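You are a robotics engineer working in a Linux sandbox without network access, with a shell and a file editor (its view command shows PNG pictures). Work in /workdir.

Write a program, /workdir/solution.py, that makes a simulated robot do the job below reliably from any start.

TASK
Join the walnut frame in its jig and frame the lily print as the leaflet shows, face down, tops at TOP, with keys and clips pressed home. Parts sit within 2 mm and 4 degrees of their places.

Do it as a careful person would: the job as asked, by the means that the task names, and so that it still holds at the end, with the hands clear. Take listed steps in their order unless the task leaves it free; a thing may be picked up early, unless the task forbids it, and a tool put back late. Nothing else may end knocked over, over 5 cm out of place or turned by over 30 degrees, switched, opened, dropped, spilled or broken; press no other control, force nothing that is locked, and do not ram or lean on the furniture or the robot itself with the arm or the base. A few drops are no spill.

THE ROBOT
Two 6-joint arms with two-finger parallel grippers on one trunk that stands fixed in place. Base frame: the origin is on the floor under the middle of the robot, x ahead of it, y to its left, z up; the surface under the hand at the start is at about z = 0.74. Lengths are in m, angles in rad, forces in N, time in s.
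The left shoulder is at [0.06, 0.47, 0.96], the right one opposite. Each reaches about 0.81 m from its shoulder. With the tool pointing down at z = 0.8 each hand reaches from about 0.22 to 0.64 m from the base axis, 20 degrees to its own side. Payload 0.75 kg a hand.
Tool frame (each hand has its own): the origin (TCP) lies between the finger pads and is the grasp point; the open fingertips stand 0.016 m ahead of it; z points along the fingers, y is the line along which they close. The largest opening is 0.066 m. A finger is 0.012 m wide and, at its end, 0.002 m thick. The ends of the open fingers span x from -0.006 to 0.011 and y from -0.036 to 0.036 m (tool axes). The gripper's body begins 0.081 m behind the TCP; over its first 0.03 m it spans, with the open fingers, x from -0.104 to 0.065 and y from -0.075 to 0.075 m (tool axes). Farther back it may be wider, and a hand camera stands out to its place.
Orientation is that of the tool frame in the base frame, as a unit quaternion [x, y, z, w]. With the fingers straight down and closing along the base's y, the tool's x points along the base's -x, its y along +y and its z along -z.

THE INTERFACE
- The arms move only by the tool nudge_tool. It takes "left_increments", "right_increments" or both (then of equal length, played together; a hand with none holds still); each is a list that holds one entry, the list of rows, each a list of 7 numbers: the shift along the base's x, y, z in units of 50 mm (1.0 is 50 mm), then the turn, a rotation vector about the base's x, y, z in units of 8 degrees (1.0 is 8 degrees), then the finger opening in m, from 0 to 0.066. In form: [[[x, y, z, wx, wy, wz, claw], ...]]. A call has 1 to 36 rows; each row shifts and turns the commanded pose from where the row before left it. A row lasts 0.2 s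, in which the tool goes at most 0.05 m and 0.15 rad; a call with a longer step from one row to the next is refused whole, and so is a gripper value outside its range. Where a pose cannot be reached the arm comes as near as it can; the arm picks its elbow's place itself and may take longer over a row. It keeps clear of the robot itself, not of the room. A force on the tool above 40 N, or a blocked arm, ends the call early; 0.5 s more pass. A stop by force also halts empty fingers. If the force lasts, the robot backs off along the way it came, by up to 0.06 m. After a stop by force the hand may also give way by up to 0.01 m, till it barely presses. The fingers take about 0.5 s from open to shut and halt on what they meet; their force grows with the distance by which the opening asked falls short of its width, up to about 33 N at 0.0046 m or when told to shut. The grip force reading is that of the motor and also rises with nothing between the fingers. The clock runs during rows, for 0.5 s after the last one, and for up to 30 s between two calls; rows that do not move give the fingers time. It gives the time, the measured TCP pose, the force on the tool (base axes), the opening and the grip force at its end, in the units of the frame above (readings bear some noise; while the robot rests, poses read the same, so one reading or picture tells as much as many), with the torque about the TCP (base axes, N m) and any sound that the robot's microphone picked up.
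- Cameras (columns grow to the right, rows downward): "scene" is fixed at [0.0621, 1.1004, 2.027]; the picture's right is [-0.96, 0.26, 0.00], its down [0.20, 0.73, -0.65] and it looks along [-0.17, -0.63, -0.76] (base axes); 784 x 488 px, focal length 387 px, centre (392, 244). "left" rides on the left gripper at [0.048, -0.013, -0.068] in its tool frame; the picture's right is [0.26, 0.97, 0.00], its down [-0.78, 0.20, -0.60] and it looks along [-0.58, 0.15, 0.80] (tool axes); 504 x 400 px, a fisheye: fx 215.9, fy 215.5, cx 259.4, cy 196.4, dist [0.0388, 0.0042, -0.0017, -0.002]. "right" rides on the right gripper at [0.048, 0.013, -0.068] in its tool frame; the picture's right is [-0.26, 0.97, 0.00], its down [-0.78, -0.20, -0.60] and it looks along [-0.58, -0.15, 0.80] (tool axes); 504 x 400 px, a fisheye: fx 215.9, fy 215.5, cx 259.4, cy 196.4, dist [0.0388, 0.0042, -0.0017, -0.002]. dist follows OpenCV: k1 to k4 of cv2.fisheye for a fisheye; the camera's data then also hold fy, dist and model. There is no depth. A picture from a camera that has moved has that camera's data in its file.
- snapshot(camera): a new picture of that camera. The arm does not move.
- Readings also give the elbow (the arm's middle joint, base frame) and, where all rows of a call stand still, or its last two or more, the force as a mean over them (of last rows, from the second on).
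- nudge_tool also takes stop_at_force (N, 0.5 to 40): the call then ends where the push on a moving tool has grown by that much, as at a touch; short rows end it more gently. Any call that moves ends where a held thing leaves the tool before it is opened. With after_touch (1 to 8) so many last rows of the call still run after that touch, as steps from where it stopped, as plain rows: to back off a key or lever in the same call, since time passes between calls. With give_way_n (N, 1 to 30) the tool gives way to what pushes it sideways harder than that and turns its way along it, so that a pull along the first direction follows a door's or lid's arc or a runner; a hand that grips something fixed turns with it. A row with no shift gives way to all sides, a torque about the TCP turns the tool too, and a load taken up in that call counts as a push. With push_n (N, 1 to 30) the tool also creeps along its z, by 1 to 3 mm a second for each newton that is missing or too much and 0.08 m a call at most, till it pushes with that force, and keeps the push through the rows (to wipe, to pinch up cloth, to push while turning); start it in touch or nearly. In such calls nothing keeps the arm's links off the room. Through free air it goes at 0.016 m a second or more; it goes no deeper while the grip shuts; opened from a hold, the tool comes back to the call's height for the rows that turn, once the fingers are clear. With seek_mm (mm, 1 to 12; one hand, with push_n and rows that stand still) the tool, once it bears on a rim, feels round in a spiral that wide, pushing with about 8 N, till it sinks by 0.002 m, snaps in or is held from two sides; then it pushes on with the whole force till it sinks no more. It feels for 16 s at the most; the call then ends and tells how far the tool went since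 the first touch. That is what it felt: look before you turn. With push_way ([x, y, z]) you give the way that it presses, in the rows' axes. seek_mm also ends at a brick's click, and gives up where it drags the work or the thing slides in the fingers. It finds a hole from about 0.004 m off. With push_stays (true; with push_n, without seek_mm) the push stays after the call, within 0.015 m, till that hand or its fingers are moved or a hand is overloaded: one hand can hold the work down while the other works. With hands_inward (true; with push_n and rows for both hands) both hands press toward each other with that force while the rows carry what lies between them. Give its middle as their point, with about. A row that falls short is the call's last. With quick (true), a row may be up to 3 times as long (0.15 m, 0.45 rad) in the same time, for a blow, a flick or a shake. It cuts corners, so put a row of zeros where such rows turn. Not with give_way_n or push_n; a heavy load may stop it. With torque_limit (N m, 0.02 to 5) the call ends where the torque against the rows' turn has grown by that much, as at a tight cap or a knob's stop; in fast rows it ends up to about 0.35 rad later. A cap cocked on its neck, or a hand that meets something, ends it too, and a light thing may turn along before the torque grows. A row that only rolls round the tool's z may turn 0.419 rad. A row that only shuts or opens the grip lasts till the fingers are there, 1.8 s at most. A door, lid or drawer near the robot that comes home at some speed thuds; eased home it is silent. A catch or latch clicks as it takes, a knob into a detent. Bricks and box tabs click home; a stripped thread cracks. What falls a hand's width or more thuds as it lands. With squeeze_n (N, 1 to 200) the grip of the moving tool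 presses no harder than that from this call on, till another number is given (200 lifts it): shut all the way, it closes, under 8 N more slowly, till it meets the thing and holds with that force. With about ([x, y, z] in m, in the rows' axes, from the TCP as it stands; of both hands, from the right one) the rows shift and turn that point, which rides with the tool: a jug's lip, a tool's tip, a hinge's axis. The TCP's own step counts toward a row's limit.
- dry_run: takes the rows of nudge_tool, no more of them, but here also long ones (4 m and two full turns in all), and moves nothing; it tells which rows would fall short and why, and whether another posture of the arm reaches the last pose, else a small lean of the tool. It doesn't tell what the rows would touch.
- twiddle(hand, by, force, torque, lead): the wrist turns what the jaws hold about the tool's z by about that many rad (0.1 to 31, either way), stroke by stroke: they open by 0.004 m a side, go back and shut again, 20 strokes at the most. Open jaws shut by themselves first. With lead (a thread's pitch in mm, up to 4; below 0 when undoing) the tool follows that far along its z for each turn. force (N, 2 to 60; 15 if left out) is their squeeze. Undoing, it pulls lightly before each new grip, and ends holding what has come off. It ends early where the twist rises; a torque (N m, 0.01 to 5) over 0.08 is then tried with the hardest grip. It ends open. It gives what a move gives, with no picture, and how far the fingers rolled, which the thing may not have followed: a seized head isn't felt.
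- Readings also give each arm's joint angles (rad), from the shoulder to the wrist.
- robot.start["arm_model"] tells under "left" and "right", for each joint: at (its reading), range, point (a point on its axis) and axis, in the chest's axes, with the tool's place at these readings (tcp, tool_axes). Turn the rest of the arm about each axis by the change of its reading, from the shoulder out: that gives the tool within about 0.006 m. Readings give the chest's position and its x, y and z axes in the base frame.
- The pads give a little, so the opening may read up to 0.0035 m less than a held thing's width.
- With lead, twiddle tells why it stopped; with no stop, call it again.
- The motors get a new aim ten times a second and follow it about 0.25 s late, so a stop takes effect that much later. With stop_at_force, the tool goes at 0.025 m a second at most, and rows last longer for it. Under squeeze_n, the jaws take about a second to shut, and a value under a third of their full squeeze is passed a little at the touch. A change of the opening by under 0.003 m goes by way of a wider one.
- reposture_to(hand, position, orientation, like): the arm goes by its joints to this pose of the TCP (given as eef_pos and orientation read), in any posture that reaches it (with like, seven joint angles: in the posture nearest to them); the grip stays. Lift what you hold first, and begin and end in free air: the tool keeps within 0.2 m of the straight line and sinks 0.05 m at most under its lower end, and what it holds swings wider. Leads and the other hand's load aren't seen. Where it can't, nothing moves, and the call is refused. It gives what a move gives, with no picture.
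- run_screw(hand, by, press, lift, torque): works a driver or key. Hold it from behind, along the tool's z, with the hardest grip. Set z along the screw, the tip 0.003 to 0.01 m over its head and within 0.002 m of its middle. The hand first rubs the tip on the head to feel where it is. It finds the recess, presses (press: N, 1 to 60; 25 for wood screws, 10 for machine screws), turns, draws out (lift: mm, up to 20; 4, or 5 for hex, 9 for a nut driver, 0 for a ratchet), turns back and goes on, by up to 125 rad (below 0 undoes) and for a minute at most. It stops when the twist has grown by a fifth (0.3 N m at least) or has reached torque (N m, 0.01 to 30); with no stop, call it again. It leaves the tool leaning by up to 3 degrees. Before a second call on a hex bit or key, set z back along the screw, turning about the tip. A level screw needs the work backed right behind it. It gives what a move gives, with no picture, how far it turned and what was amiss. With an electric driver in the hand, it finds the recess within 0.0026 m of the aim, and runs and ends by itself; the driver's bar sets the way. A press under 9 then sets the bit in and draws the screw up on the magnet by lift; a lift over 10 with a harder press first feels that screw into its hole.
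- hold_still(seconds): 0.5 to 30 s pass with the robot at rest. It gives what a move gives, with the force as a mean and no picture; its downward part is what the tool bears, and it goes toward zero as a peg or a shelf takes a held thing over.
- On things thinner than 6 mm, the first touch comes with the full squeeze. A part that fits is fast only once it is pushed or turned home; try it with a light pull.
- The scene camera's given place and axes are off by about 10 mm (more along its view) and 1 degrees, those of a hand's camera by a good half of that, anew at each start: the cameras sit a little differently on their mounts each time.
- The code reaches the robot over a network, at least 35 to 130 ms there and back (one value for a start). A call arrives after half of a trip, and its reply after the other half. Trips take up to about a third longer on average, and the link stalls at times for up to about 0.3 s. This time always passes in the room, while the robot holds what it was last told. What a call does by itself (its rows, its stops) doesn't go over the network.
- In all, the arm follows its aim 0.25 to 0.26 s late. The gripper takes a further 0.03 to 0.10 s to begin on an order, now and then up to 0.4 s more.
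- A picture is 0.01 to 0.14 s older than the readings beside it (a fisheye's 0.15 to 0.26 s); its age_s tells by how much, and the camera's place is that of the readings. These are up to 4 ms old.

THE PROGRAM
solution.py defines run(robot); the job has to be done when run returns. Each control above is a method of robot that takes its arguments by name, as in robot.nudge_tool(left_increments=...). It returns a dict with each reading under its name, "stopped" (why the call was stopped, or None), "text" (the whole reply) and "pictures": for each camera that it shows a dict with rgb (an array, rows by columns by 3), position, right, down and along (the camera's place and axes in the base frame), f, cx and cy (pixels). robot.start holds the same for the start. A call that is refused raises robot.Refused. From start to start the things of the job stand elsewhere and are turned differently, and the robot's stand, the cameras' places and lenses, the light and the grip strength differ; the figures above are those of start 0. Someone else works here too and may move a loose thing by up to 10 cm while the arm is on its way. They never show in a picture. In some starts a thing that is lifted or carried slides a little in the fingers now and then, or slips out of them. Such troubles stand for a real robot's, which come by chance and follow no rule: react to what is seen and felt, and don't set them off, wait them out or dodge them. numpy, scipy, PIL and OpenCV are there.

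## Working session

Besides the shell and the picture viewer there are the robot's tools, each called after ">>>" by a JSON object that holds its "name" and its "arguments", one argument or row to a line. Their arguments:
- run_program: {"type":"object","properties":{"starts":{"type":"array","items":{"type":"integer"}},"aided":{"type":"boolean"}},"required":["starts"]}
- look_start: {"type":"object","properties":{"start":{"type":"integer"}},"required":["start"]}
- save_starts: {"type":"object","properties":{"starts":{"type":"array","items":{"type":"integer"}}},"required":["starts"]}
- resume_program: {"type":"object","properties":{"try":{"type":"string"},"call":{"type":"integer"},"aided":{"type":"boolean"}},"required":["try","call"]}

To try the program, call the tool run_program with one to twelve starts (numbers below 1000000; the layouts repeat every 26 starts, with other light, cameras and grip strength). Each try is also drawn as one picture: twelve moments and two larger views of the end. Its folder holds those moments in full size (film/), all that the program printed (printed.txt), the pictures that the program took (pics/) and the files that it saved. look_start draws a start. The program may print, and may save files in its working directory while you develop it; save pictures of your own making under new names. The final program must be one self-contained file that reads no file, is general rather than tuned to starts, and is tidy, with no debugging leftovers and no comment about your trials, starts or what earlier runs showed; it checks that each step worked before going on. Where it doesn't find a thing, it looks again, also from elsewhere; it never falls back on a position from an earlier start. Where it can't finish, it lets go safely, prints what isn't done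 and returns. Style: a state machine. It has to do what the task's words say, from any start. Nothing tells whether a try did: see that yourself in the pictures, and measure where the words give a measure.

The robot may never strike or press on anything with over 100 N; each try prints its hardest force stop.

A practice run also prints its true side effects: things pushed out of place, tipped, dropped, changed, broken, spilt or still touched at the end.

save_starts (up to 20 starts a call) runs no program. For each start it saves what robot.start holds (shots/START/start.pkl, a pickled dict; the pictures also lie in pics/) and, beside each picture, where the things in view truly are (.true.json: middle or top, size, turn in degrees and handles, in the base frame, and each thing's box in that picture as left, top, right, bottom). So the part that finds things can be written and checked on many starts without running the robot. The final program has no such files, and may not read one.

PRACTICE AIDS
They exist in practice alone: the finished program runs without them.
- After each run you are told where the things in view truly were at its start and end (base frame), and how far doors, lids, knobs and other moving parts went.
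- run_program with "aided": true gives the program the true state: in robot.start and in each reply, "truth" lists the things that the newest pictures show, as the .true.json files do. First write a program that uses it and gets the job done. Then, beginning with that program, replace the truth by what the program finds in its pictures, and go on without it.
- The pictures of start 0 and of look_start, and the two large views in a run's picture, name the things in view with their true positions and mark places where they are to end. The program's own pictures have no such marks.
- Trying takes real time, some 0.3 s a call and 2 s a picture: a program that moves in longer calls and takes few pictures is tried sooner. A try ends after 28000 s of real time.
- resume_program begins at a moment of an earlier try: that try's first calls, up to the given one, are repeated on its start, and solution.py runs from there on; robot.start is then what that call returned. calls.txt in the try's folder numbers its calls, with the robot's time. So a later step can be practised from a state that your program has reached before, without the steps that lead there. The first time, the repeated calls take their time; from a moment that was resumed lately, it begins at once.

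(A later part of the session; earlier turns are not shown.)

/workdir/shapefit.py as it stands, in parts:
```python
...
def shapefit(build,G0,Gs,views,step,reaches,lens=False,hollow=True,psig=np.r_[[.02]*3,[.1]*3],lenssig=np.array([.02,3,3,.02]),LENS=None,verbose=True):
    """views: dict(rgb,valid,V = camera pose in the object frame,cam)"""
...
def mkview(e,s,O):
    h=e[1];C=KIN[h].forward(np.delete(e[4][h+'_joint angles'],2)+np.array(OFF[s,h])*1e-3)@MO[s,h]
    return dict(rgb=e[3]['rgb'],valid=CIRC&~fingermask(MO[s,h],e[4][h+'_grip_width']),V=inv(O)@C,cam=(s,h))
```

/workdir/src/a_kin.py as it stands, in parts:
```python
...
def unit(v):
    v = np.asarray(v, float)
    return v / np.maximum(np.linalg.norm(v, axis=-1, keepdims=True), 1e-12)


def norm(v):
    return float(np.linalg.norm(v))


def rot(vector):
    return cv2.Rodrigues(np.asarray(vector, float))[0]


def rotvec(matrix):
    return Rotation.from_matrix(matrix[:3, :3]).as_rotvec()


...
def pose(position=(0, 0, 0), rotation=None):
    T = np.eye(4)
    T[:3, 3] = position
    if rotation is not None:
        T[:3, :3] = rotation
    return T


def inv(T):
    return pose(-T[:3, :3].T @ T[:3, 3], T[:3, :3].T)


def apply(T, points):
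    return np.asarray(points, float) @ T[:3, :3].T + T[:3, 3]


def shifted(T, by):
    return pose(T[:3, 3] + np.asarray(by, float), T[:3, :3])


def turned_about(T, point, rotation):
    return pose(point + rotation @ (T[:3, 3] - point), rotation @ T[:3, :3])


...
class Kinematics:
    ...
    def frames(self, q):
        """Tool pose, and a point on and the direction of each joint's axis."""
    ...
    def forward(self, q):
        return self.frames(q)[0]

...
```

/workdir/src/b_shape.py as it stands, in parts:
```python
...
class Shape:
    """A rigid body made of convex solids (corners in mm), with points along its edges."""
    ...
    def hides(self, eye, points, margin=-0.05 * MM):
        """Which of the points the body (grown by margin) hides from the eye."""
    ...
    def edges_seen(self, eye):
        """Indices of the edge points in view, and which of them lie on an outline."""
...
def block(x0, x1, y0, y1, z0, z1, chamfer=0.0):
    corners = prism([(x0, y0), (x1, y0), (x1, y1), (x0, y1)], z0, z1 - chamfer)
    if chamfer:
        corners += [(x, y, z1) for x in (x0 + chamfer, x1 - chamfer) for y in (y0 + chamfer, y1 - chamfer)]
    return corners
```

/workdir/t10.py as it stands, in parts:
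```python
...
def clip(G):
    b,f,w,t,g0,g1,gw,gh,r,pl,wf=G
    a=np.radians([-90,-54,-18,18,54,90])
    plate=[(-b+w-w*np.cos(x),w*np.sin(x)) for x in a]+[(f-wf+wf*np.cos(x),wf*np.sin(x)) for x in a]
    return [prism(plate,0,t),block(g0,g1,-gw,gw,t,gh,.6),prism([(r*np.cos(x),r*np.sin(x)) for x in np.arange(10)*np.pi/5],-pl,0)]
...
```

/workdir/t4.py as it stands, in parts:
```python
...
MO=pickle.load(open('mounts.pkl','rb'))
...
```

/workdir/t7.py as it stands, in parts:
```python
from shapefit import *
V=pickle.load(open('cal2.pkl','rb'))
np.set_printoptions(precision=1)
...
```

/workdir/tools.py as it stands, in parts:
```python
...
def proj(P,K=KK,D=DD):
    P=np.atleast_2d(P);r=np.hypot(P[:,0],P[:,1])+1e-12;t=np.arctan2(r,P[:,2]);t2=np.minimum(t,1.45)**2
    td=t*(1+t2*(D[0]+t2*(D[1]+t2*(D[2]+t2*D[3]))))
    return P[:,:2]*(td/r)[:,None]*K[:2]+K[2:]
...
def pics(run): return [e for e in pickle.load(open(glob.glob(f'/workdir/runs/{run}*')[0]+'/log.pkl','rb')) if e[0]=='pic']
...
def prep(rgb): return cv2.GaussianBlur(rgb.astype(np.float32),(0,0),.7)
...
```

View /workdir/v/a.png

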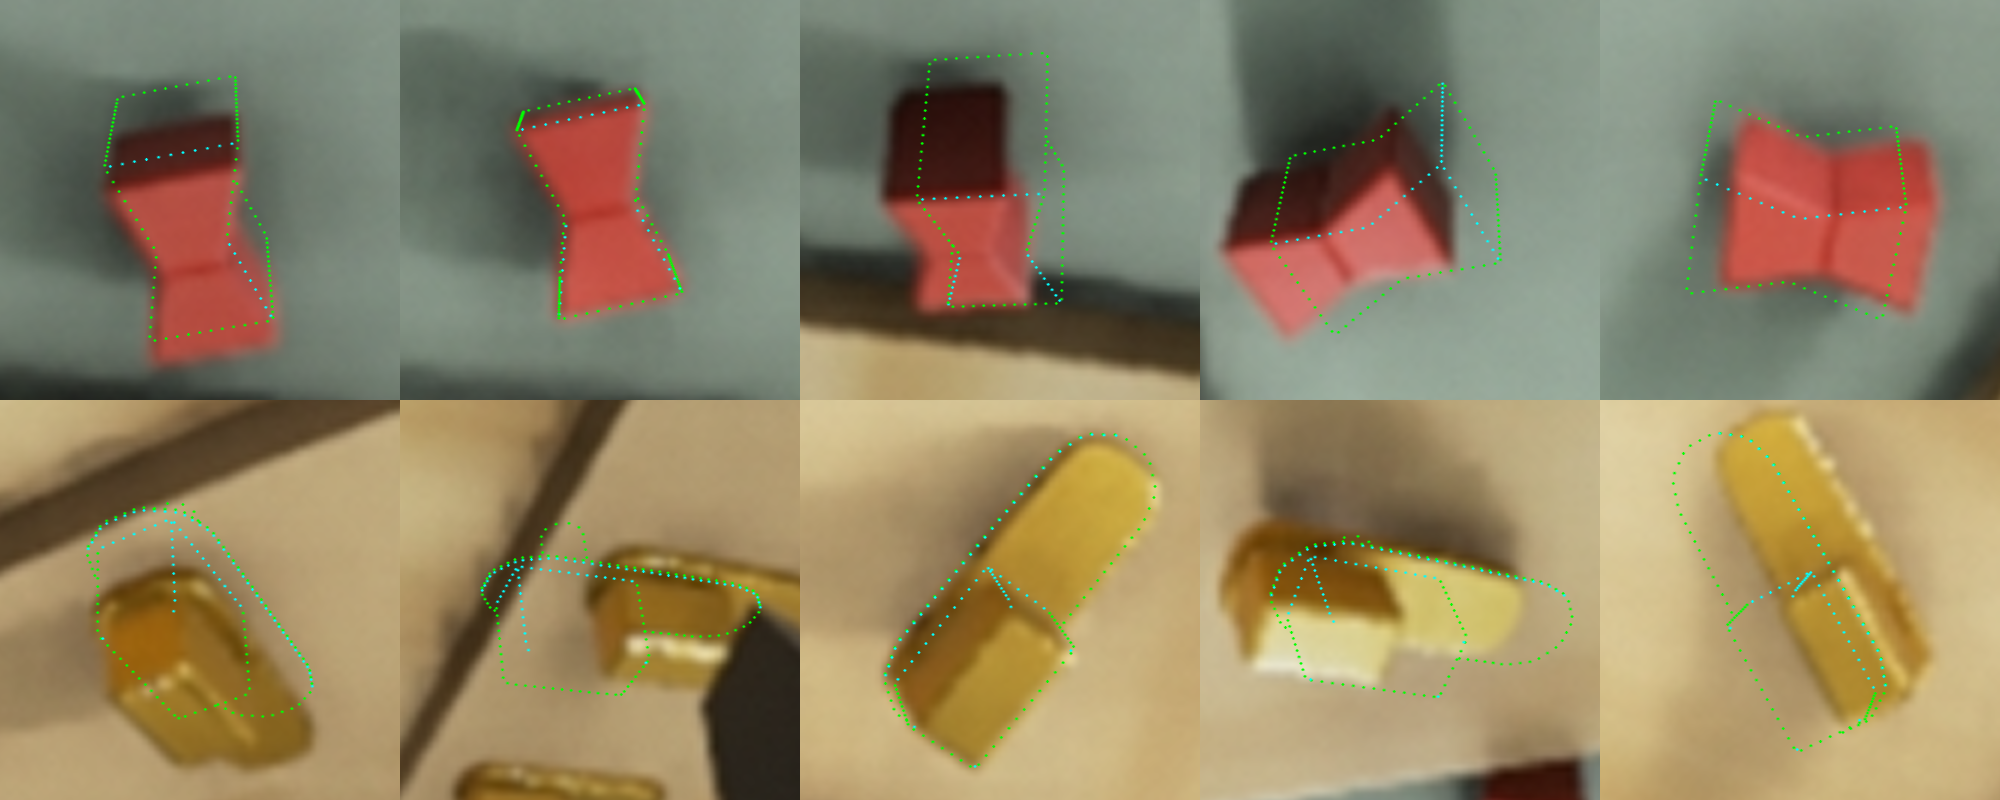

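View /workdir/v/b.png

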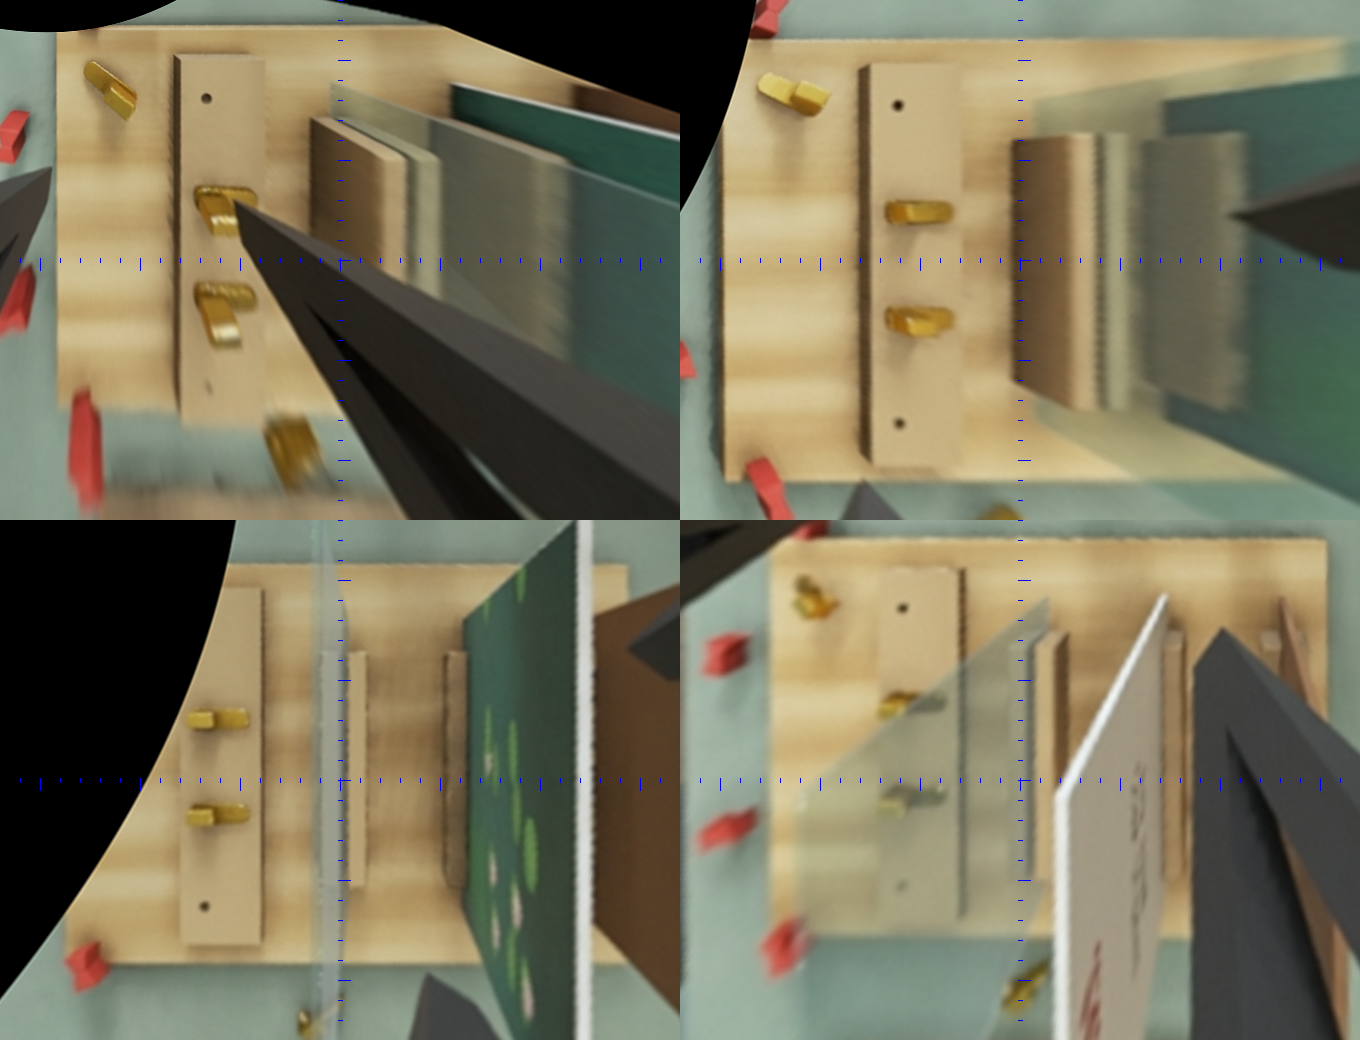

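```bash
cd /workdir && cat > t11.py <<'E'
from shapefit import *
def board(G):
    s0,s1,sw,sz,rw,rz,x0,x1,x2,g0,g1,g2,th,c=G
    S=[block(-155,155,-110,110,0,11,.5),block(s0,s1,-sw,sw,11,sz)]
    for x,g in((x0,g0),(x1,g1),(x2,g2)): S+=[block(x-g-th,x-g,-rw,rw,11,rz,c),block(x+g,x+g+th,-rw,rw,11,rz,c)]
    return S
L=pics('004');O=pose([.495,.299,.74])
idx=list(range(17,36))+[40]
V=[dict(mkview(L[i],4,O),e=L[i],J=O,M=MO[4,'left']) for i in idx]
sheets=Shape([block(63,67,-80,80,11,170),block(128,132,-80,80,11,170)],50)
G=[-82,-40,95,19,60,33,0,65,130,2,2,2,8,.6]
S=Shape(board(G),4)
for v in V:
    v['keep']=(lambda eye:lambda P:(P[:,2]>.001)&~sheets.hides(eye,P,.003))(v['V'][:3,3])
    # coarse: shift search
    im=prep(v['rgb']);ix,_=S.edges_seen(v['V'][:3,3]);ix=ix[v['keep'](S.points[ix])&~S.hollow[ix]]
    b=cv2.GaussianBlur(im,(0,0),1.2);gx=cv2.Sobel(b,-1,1,0)/8;gy=cv2.Sobel(b,-1,0,1)/8;best=(-1,)
    Vi=inv(v['V']);uv=proj(apply(Vi,S.points[ix]));t=unit(proj(apply(Vi,S.points[ix]+1e-4*S.tangents[ix]))-uv)
    for d in np.stack(np.meshgrid(*[np.arange(-.009,.0091,.0015)]*3),-1).reshape(-1,3):
        u=np.clip(np.round(proj(apply(Vi,S.points[ix]-d))).astype(int),0,[503,399]);a=(u[:,1],u[:,0])
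        sc=(np.minimum(np.linalg.norm(gx[a]*t[:,1:]-gy[a]*t[:,:1],axis=1),15)*v['valid'][a]).sum()
        if sc>best[0]: best=(sc,d)
    v['V']=shifted(v['V'],best[1])
ps=np.r_[[.005]*3,[.01]*3]
G,_,S=shapefit(board,G,[3]*5+[.001]+[2]*7+[.1],V,3,[6,5,4,3,3,2,2,1.5],hollow=False,psig=ps)
for v in V: del v['keep']
print(np.array([np.median(np.abs(v['r'])) for v in V]))
pickle.dump(V,open('cal3.pkl','wb'))
np.set_printoptions(precision=1)
vs=[v for v in pickle.load(open('cal2.pkl','rb')) if v['cam']==(4,'left')]+V;h='left';k=KIN[h]
Q=[np.delete(v['e'][4][h+'_joint angles'],2) for v in vs];n=1e-6
for name,sg in(('off',[n,n,n,n]),('mount',[.01,n,n,n]),('grav',[.01,.05,n,n]),('gain',[.01,n,.02,n]),('base',[.01,n,n,.02]),('all',[.01,.05,.02,.02])):
    def res(x,raw=False):
        R=[]
        for v,q in zip(vs,Q):
            T0,p,a=k.frames(q);c=p[3]+T0[:3,2]*.08;tg=np.cross(c-p,-Z);tg=(tg*a).sum(1)
            T=k.forward(q+x[:6]+x[12:18]*tg+x[18:24]*(q-[.8,.8,1,0,1,.8]))@pose(x[6:9]*.3,rot(x[9:12]));T=shifted(turned_about(T,k.shoulder,rot(x[27:30])),x[24:27]*.3);C=inv(v['J'])@T@v['M']
            e=np.r_[C[:3,3]-v['V'][:3,3],rotvec(C[:3,:3]@v['V'][:3,:3].T)]
            cov=np.linalg.inv(v['H'])+np.diag([.0003]*3+[.001]*3)**2
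            if raw:
                Tt=v['J']@v['V']@inv(v['M']);R.append(np.r_[T[:3,3]-Tt[:3,3],e[3:]])
            else: R.append(np.linalg.solve(np.linalg.cholesky(cov),e))
        if raw: return np.array(R)
        return np.r_[np.concatenate(R),x[6:]/np.repeat(sg,6)]
    o=least_squares(res,np.zeros(30),x_scale=np.r_[[.01]*6,np.repeat(sg,6)]);print('  ',name,round(o.cost),res(o.x,True).std(0)*1e3,[b*1e3 for b in o.x.reshape(5,6) if abs(b).max()>1e-5])
E
time python3 t11.py | sed 's/  */ /g; s/array//g'
```

```text
6 [-87.11 -44.76 94.71 20.02 59.22 33. -4.34 61.75 126.98 2.99 6.4 5.02 5.04 1.05] 0.343
5 [-88.32 -46.08 94.56 20.46 59.36 33. -5.75 63.65 127.19 3.65 5.78 4.81 3.53 1.18] 0.319
4 [-88.48 -46.06 94.62 20.36 59.53 33. -6. 66.24 127.28 4.45 5.41 4.72 1.73 1.01] 0.258
3 [-88.53 -45.94 94.59 20.26 59.45 33. -6.44 65.93 127.06 4.51 7.7 4.94 1.56 0.67] 0.196
3 [-88.44 -45.74 94.88 19.75 59.78 33. -6.84 68.02 125.93 4.95 6.7 6.07 0.09 0.61] 0.172
2 [-88.44 -45.65 94.77 19.81 59.52 33. -7.14 68.95 125.61 4.5 5.95 6.39 0.84 0.47] 0.146
2 [-88.38 -45.53 94.81 19.68 59.52 33. -7.39 69.38 125.59 4.75 6.38 6.41 0.28 0.37] 0.134
1.5 [-88.32 -45.42 94.86 19.58 59.47 33. -7.21 69.41 125.74 4.45 6.41 6.26 0.88 0.47] 0.13
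[0.1 0.12 0.18 0.11 0.12 0.07 0.1 0.18 0.12 0.17 0.15 0.08 0.36 0.16 0.12 0.08 0.11 0.2 0.19 0.06]
 off 1833 [1.7 2. 1.8 5.9 5.9 2.7] [([ 34.1, 8.2, -7.5, -104.7, 0.4, 4. ])]
 mount 1475 [1.8 2.1 1.6 4.9 4.8 2.3] [([ 33.3, 15. , -10.8, -104.7, -0.1, 3.5]), ([-0.8, -3.4, -8.1, -0.3, -4.9, -0. ])]
 grav 1248 [1.7 1.8 1.7 5.3 5.3 2.3] [([ 33.7, 8.6, 2.1, -105.3, 3.1, 4.1]), ([ -0.7, -3.3, -10. , -0.3, -4.9, -0. ]), ([ 0. , 21.7, -69.7, -95.8, -22.4, 0. ])]
 gain 1034 [1.6 1.8 1.5 5.5 5. 2.8] [([ 33.6, 25.4, -29.2, -104.8, 8.2, 4.4]), ([ 0. , -2.8, -10.2, -0.6, -5.3, 0. ]), ([-5. , 15.5, 13. , 1. , 6.4, -0.3])]
 base 536 [1. 1.8 1.2 4.4 4.5 2.7] [([ 27.7, -1.1, 2.1, -101.8, 0.8, -1.3]), ([ 0.9, -0.3, -8. , 3.7, -5.1, 0. ]), ([ 2.7, -22.5, -0.6, 10.9, 0.2, -0. ])]
 all 458 [1.2 1.6 1.1 4.3 4.6 2.6] [([ 28.6, -15.1, 7.4, -102. , 5.8, -0.5]), ([ 0.4, -0.6, -11.7, 3.1, -4.6, 0. ]), ([ -0. , 37.6, -50. , -36.1, 26.2, 0. ]), ([ 1.5, -5.2, 2.7, 1.7, 4.2, 0.5]), ([ 3. , -20.2, -6.5, 8.6, -1.5, -0. ])]
real	0m17.459s
user	0m17.391s
sys	0m0.190s
```

```bash
cd /workdir && ls && cat src/a_kin.py src/b_shape.py exp/dev.py
```

```text
cal.pkl
cal2.pkl
cal3.pkl
exp
fitfing.py
lay.py
lay2.py
lay3.py
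mounts.pkl
pics
runs
shapefit.py
sheet.py
shots
solution.py
src
start0
t1.py
t10.py
t11.py
t2.py
t3.py
t4.py
t5.py
t6.py
t7.py
t8.py
t9.py
tools.py
v
import cv2
import numpy as np
from scipy import ndimage
from scipy.spatial import ConvexHull
from scipy.spatial.transform import Rotation

HANDS = ("left", "right")
X, Y, Z = np.eye(3)


# ---------------------------------------------------------------- geometry

def unit(v):
    v = np.asarray(v, float)
    return v / np.maximum(np.linalg.norm(v, axis=-1, keepdims=True), 1e-12)


def norm(v):
    return float(np.linalg.norm(v))


def rot(vector):
    return cv2.Rodrigues(np.asarray(vector, float))[0]


def rotvec(matrix):
    return Rotation.from_matrix(matrix[:3, :3]).as_rotvec()


def turn(axis, degrees):
    return rot(unit(axis) * np.radians(degrees))


def pose(position=(0, 0, 0), rotation=None):
    T = np.eye(4)
    T[:3, 3] = position
    if rotation is not None:
        T[:3, :3] = rotation
    return T


def inv(T):
    return pose(-T[:3, :3].T @ T[:3, 3], T[:3, :3].T)


def apply(T, points):
    return np.asarray(points, float) @ T[:3, :3].T + T[:3, 3]


def shifted(T, by):
    return pose(T[:3, 3] + np.asarray(by, float), T[:3, :3])


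def turned_about(T, point, rotation):
    return pose(point + rotation @ (T[:3, 3] - point), rotation @ T[:3, :3])


def between(A, B, t):
    return pose(A[:3, 3] + t * (B[:3, 3] - A[:3, 3]),
                rot(t * rotvec(B[:3, :3] @ A[:3, :3].T)) @ A[:3, :3])


def gap(A, B):
    """Distance (m) and angle (degrees) between two poses."""
    return norm(A[:3, 3] - B[:3, 3]), np.degrees(norm(rotvec(A[:3, :3] @ B[:3, :3].T)))


def wrap(angle):
    return (angle + np.pi) % (2 * np.pi) - np.pi


def tool_axes(along, closing):
    """Tool orientation with the fingers along one direction, closing along another."""
    z = unit(along)
    y = unit(np.asarray(closing, float) - z * np.dot(z, closing))
    return np.column_stack([np.cross(y, z), y, z])


# -------------------------------------------------------------- kinematics

class Kinematics:
    """Closed-form model of one arm: waist, shoulder, elbow and a spherical wrist."""

    UPPER, FORE, TOOL, KINK = 0.30585, 0.300, 0.1998, 0.19595

    def __init__(self, hand, start):
        model = start["arm_model"][hand]
        self.side = 1.0 if hand == "right" else -1.0
        self.shoulder = np.round(np.array(start["chest position"]) + model["point"][1], 3)
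        self.limits = np.delete(np.array(model["range"]), 2, axis=0)

    def frames(self, q):
        """Tool pose, and a point on and the direction of each joint's axis."""
        s = self.side
        waist = rot(Z * q[0] * s)
        elbow = self.shoulder + waist @ rot(Y * (q[1] + self.KINK)) @ Z * self.UPPER
        fore = waist @ rot(Y * (q[1] + q[2]))
        wrist = elbow + fore[:, 2] * self.FORE
        rolled = fore @ rot(Z * q[3] * s)
        bent = rolled @ rot(Y * q[4])
        tool = pose(wrist + bent[:, 2] * self.TOOL, bent @ rot(Z * q[5] * s))
        points = np.array([self.shoulder, self.shoulder, elbow, wrist, wrist, wrist])
        axes = np.array([Z * s, waist[:, 1], waist[:, 1], fore[:, 2] * s, rolled[:, 1], bent[:, 2] * s])
        return tool, points, axes

    def forward(self, q):
        return self.frames(q)[0]

    def jacobian(self, q):
        tool, points, axes = self.frames(q)
        return np.vstack([np.cross(axes, tool[:3, 3] - points).T, axes.T])

    def stretch(self, T):
        """Distance from the shoulder to the wrist."""
        return norm(T[:3, 3] - T[:3, 2] * self.TOOL - self.shoulder)

    def inverse(self, T, near=None):
        """Joint angles for a tool pose, elbow up; None where it is out of reach."""
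        d = T[:3, 3] - T[:3, 2] * self.TOOL - self.shoulder
        cosine = (d @ d - self.UPPER ** 2 - self.FORE ** 2) / (2 * self.UPPER * self.FORE)
        if abs(cosine) > 1:
            return None
        bend = np.arccos(cosine)
        azimuth = np.arctan2(d[1], d[0])
        lean = np.arctan2(np.hypot(d[0], d[1]), d[2])
        lean -= np.arctan2(self.FORE * np.sin(bend), self.UPPER + self.FORE * cosine)
        W = (rot(Z * azimuth) @ rot(Y * (lean + bend))).T @ T[:3, :3]
        options = []
        for flip in (1, -1):
            options.append(np.array([
                azimuth * self.side, lean - self.KINK, bend + self.KINK,
                np.arctan2(flip * W[1, 2], flip * W[0, 2]) * self.side,
                flip * np.arccos(np.clip(W[2, 2], -1, 1)),
                np.arctan2(flip * W[2, 1], -flip * W[2, 0]) * self.side]))
        if near is None:
            return options[0]
        return min(options, key=lambda q: norm(q - near))


# ------------------------------------------------------------------ shapes

MM = 1e-3


class Shape:
    """A rigid body made of convex solids (corners in mm), with points along its edges."""

    def __init__(self, solids, step):
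        self.corners = [np.array(solid, float) * MM for solid in solids]
        self.vertices = np.vstack(self.corners)
        hulls = [ConvexHull(corners) for corners in self.corners]
        self.planes = [np.unique(np.round(hull.equations, 7) + 0.0, axis=0) for hull in hulls]
        ends, shares, faces, first = [], [], [], 0
        for hull in hulls:
            for i, triangle in enumerate(hull.simplices):
                for k, j in enumerate(hull.neighbors[i]):
                    normals = hull.equations[[i, j], :3]
                    if j < i or normals[0] @ normals[1] > 0.9999:
                        continue
                    a, b = np.delete(triangle, k)
                    count = int(round(norm(hull.points[a] - hull.points[b]) / (step * MM)))
                    for n in range(count):
                        ends.append((first + a, first + b))
                        shares.append((n + 0.5) / count)
                        faces.append(normals)
            first += len(hull.points)
        ends, shares, faces = np.array(ends), np.array(shares)[:, None], np.array(faces)
        a, b = self.vertices[ends[:, 0]], self.vertices[ends[:, 1]]
        points, tangents = a + shares * (b - a), unit(b - a)
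        across = np.cross(tangents, faces[:, 0])
        filled = np.mean([self.depth(points + 0.1 * MM * (np.cos(t) * faces[:, 0] + np.sin(t) * across)) > 0
                          for t in (np.arange(36) + 0.37) * np.pi / 18], axis=0)
        keep = (np.abs(filled - 0.5) > 0.06) & (filled < 0.9)
        self.points, self.tangents, self.faces = points[keep], tangents[keep], faces[keep]
        self.ends, self.shares = ends[keep], shares[keep]
        self.hollow = filled[keep] > 0.5
        self.blunt = np.abs(filled[keep] - 0.5) < 0.16

    def depth(self, points):
        """How deep points lie in the body; outside, about minus their distance."""
        return np.max([-(points @ p[:, :3].T + p[:, 3]).max(axis=-1) for p in self.planes], axis=0)

    def hides(self, eye, points, margin=-0.05 * MM):
        """Which of the points the body (grown by margin) hides from the eye."""
        hidden = np.zeros(len(points), bool)
        for planes in self.planes:
            height = planes[:, :3] @ eye + planes[:, 3] - margin
            slope = (points - eye) @ planes[:, :3].T
            slope[np.abs(slope) < 1e-12] = 1e-12
            t = -height / slope
            enter = np.where(slope < 0, t, 0).max(axis=1)
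            leave = np.where(slope > 0, t, 1).min(axis=1)
            hidden |= enter < leave
        return hidden

    def edges_seen(self, eye):
        """Indices of the edge points in view, and which of them lie on an outline."""
        facing = np.einsum("nfk,nk->nf", self.faces, unit(eye - self.points))
        outline = (facing.min(axis=1) < 0) & ~self.hollow
        index = np.flatnonzero((facing.max(axis=1) > 0) & (outline | ~self.blunt))
        index = index[~self.hides(eye, self.points[index])]
        return index, outline[index]


def prism(outline, bottom, top):
    return [(x, y, z) for x, y in outline for z in (bottom, top)]


def block(x0, x1, y0, y1, z0, z1, chamfer=0.0):
    corners = prism([(x0, y0), (x1, y0), (x1, y1), (x0, y1)], z0, z1 - chamfer)
    if chamfer:
        corners += [(x, y, z1) for x in (x0 + chamfer, x1 - chamfer) for y in (y0 + chamfer, y1 - chamfer)]
    return corners
import pickle, os, time
DOWN=np.diag([-1.,1,-1])
np.set_printoptions(precision=4,suppress=True,linewidth=200)
class Dev:
    def __init__(s,robot):
        s.robot=robot;s.r=robot.start;s.log=[('start',robot.start)]
        s.k={h:Kinematics(h,robot.start) for h in HANDS}
        s.cmd={h:s.k[h].forward(np.delete(robot.start['arm_model'][h]['at'],2)) for h in HANDS}
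        s.g={h:.066 for h in HANDS}
    def read(s,h): return pose(s.r[h+'_eef_pos'],Rotation.from_quat(s.r[h+'_orientation']).as_matrix())
    def q(s,h): return np.delete(s.r[h+'_joint angles'],2)
    def path(s,h,Ts,g=None,**kw):
        if g is not None: s.g[h]=g
        rows=[];A=s.cmd[h]
        for B in Ts:
            rows.append([float(v) for v in list((B[:3,3]-A[:3,3])/.05)+list(np.degrees(rotvec(B[:3,:3]@A[:3,:3].T))/8)+[s.g[h]]]);A=B
        for i in range(0,len(rows),36):
            s.r=s.robot.nudge_tool(**{h+'_increments':[rows[i:i+36]]},**kw)
        s.cmd[h]=A
        s.log.append(('move',h,A,s.g[h],{k:v for k,v in s.r.items() if k!='truth'}))
        if s.r['stopped'] or 'reach' in s.r['text']: print('STOP',s.r['stopped'],s.r['text'].split('right_elbow')[1])
        return s.r
    def go(s,h,T,g=None,wait=2,joint=False,v=.035,**kw):
        A=s.cmd[h];d,a=gap(A,T);n=int(max(d/v,a/7))+1
        if joint:
            k=s.k[h];qa=k.inverse(A);qb=k.inverse(T);n=int(max(n*1.5,np.abs(qa-qb).max()/.09))+1
            Ts=[k.forward(qa+(qb-qa)*(i+1)/n) for i in range(n)]
        else: Ts=[between(A,T,(i+1)/n) for i in range(n)]
        return s.path(h,Ts+[T]*wait,g,**kw)
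    def ok(s,h,T):
        k=s.k[h];q=k.inverse(T)
        return q is not None and k.stretch(T)<.6 and (q>k.limits[:,0]+.05).all() and (q<k.limits[:,1]-.05).all()
    def snap(s,h,tag=''):
        r=s.robot.snapshot(camera=h)
        s.log.append(('pic',h,tag,r['pictures'][h],{k:v for k,v in s.r.items() if k not in('truth','pictures')},r.get('truth'),dict(s.cmd)))
        return r['pictures'][h]
    def save(s): pickle.dump(s.log,open('log.pkl','wb'))
```

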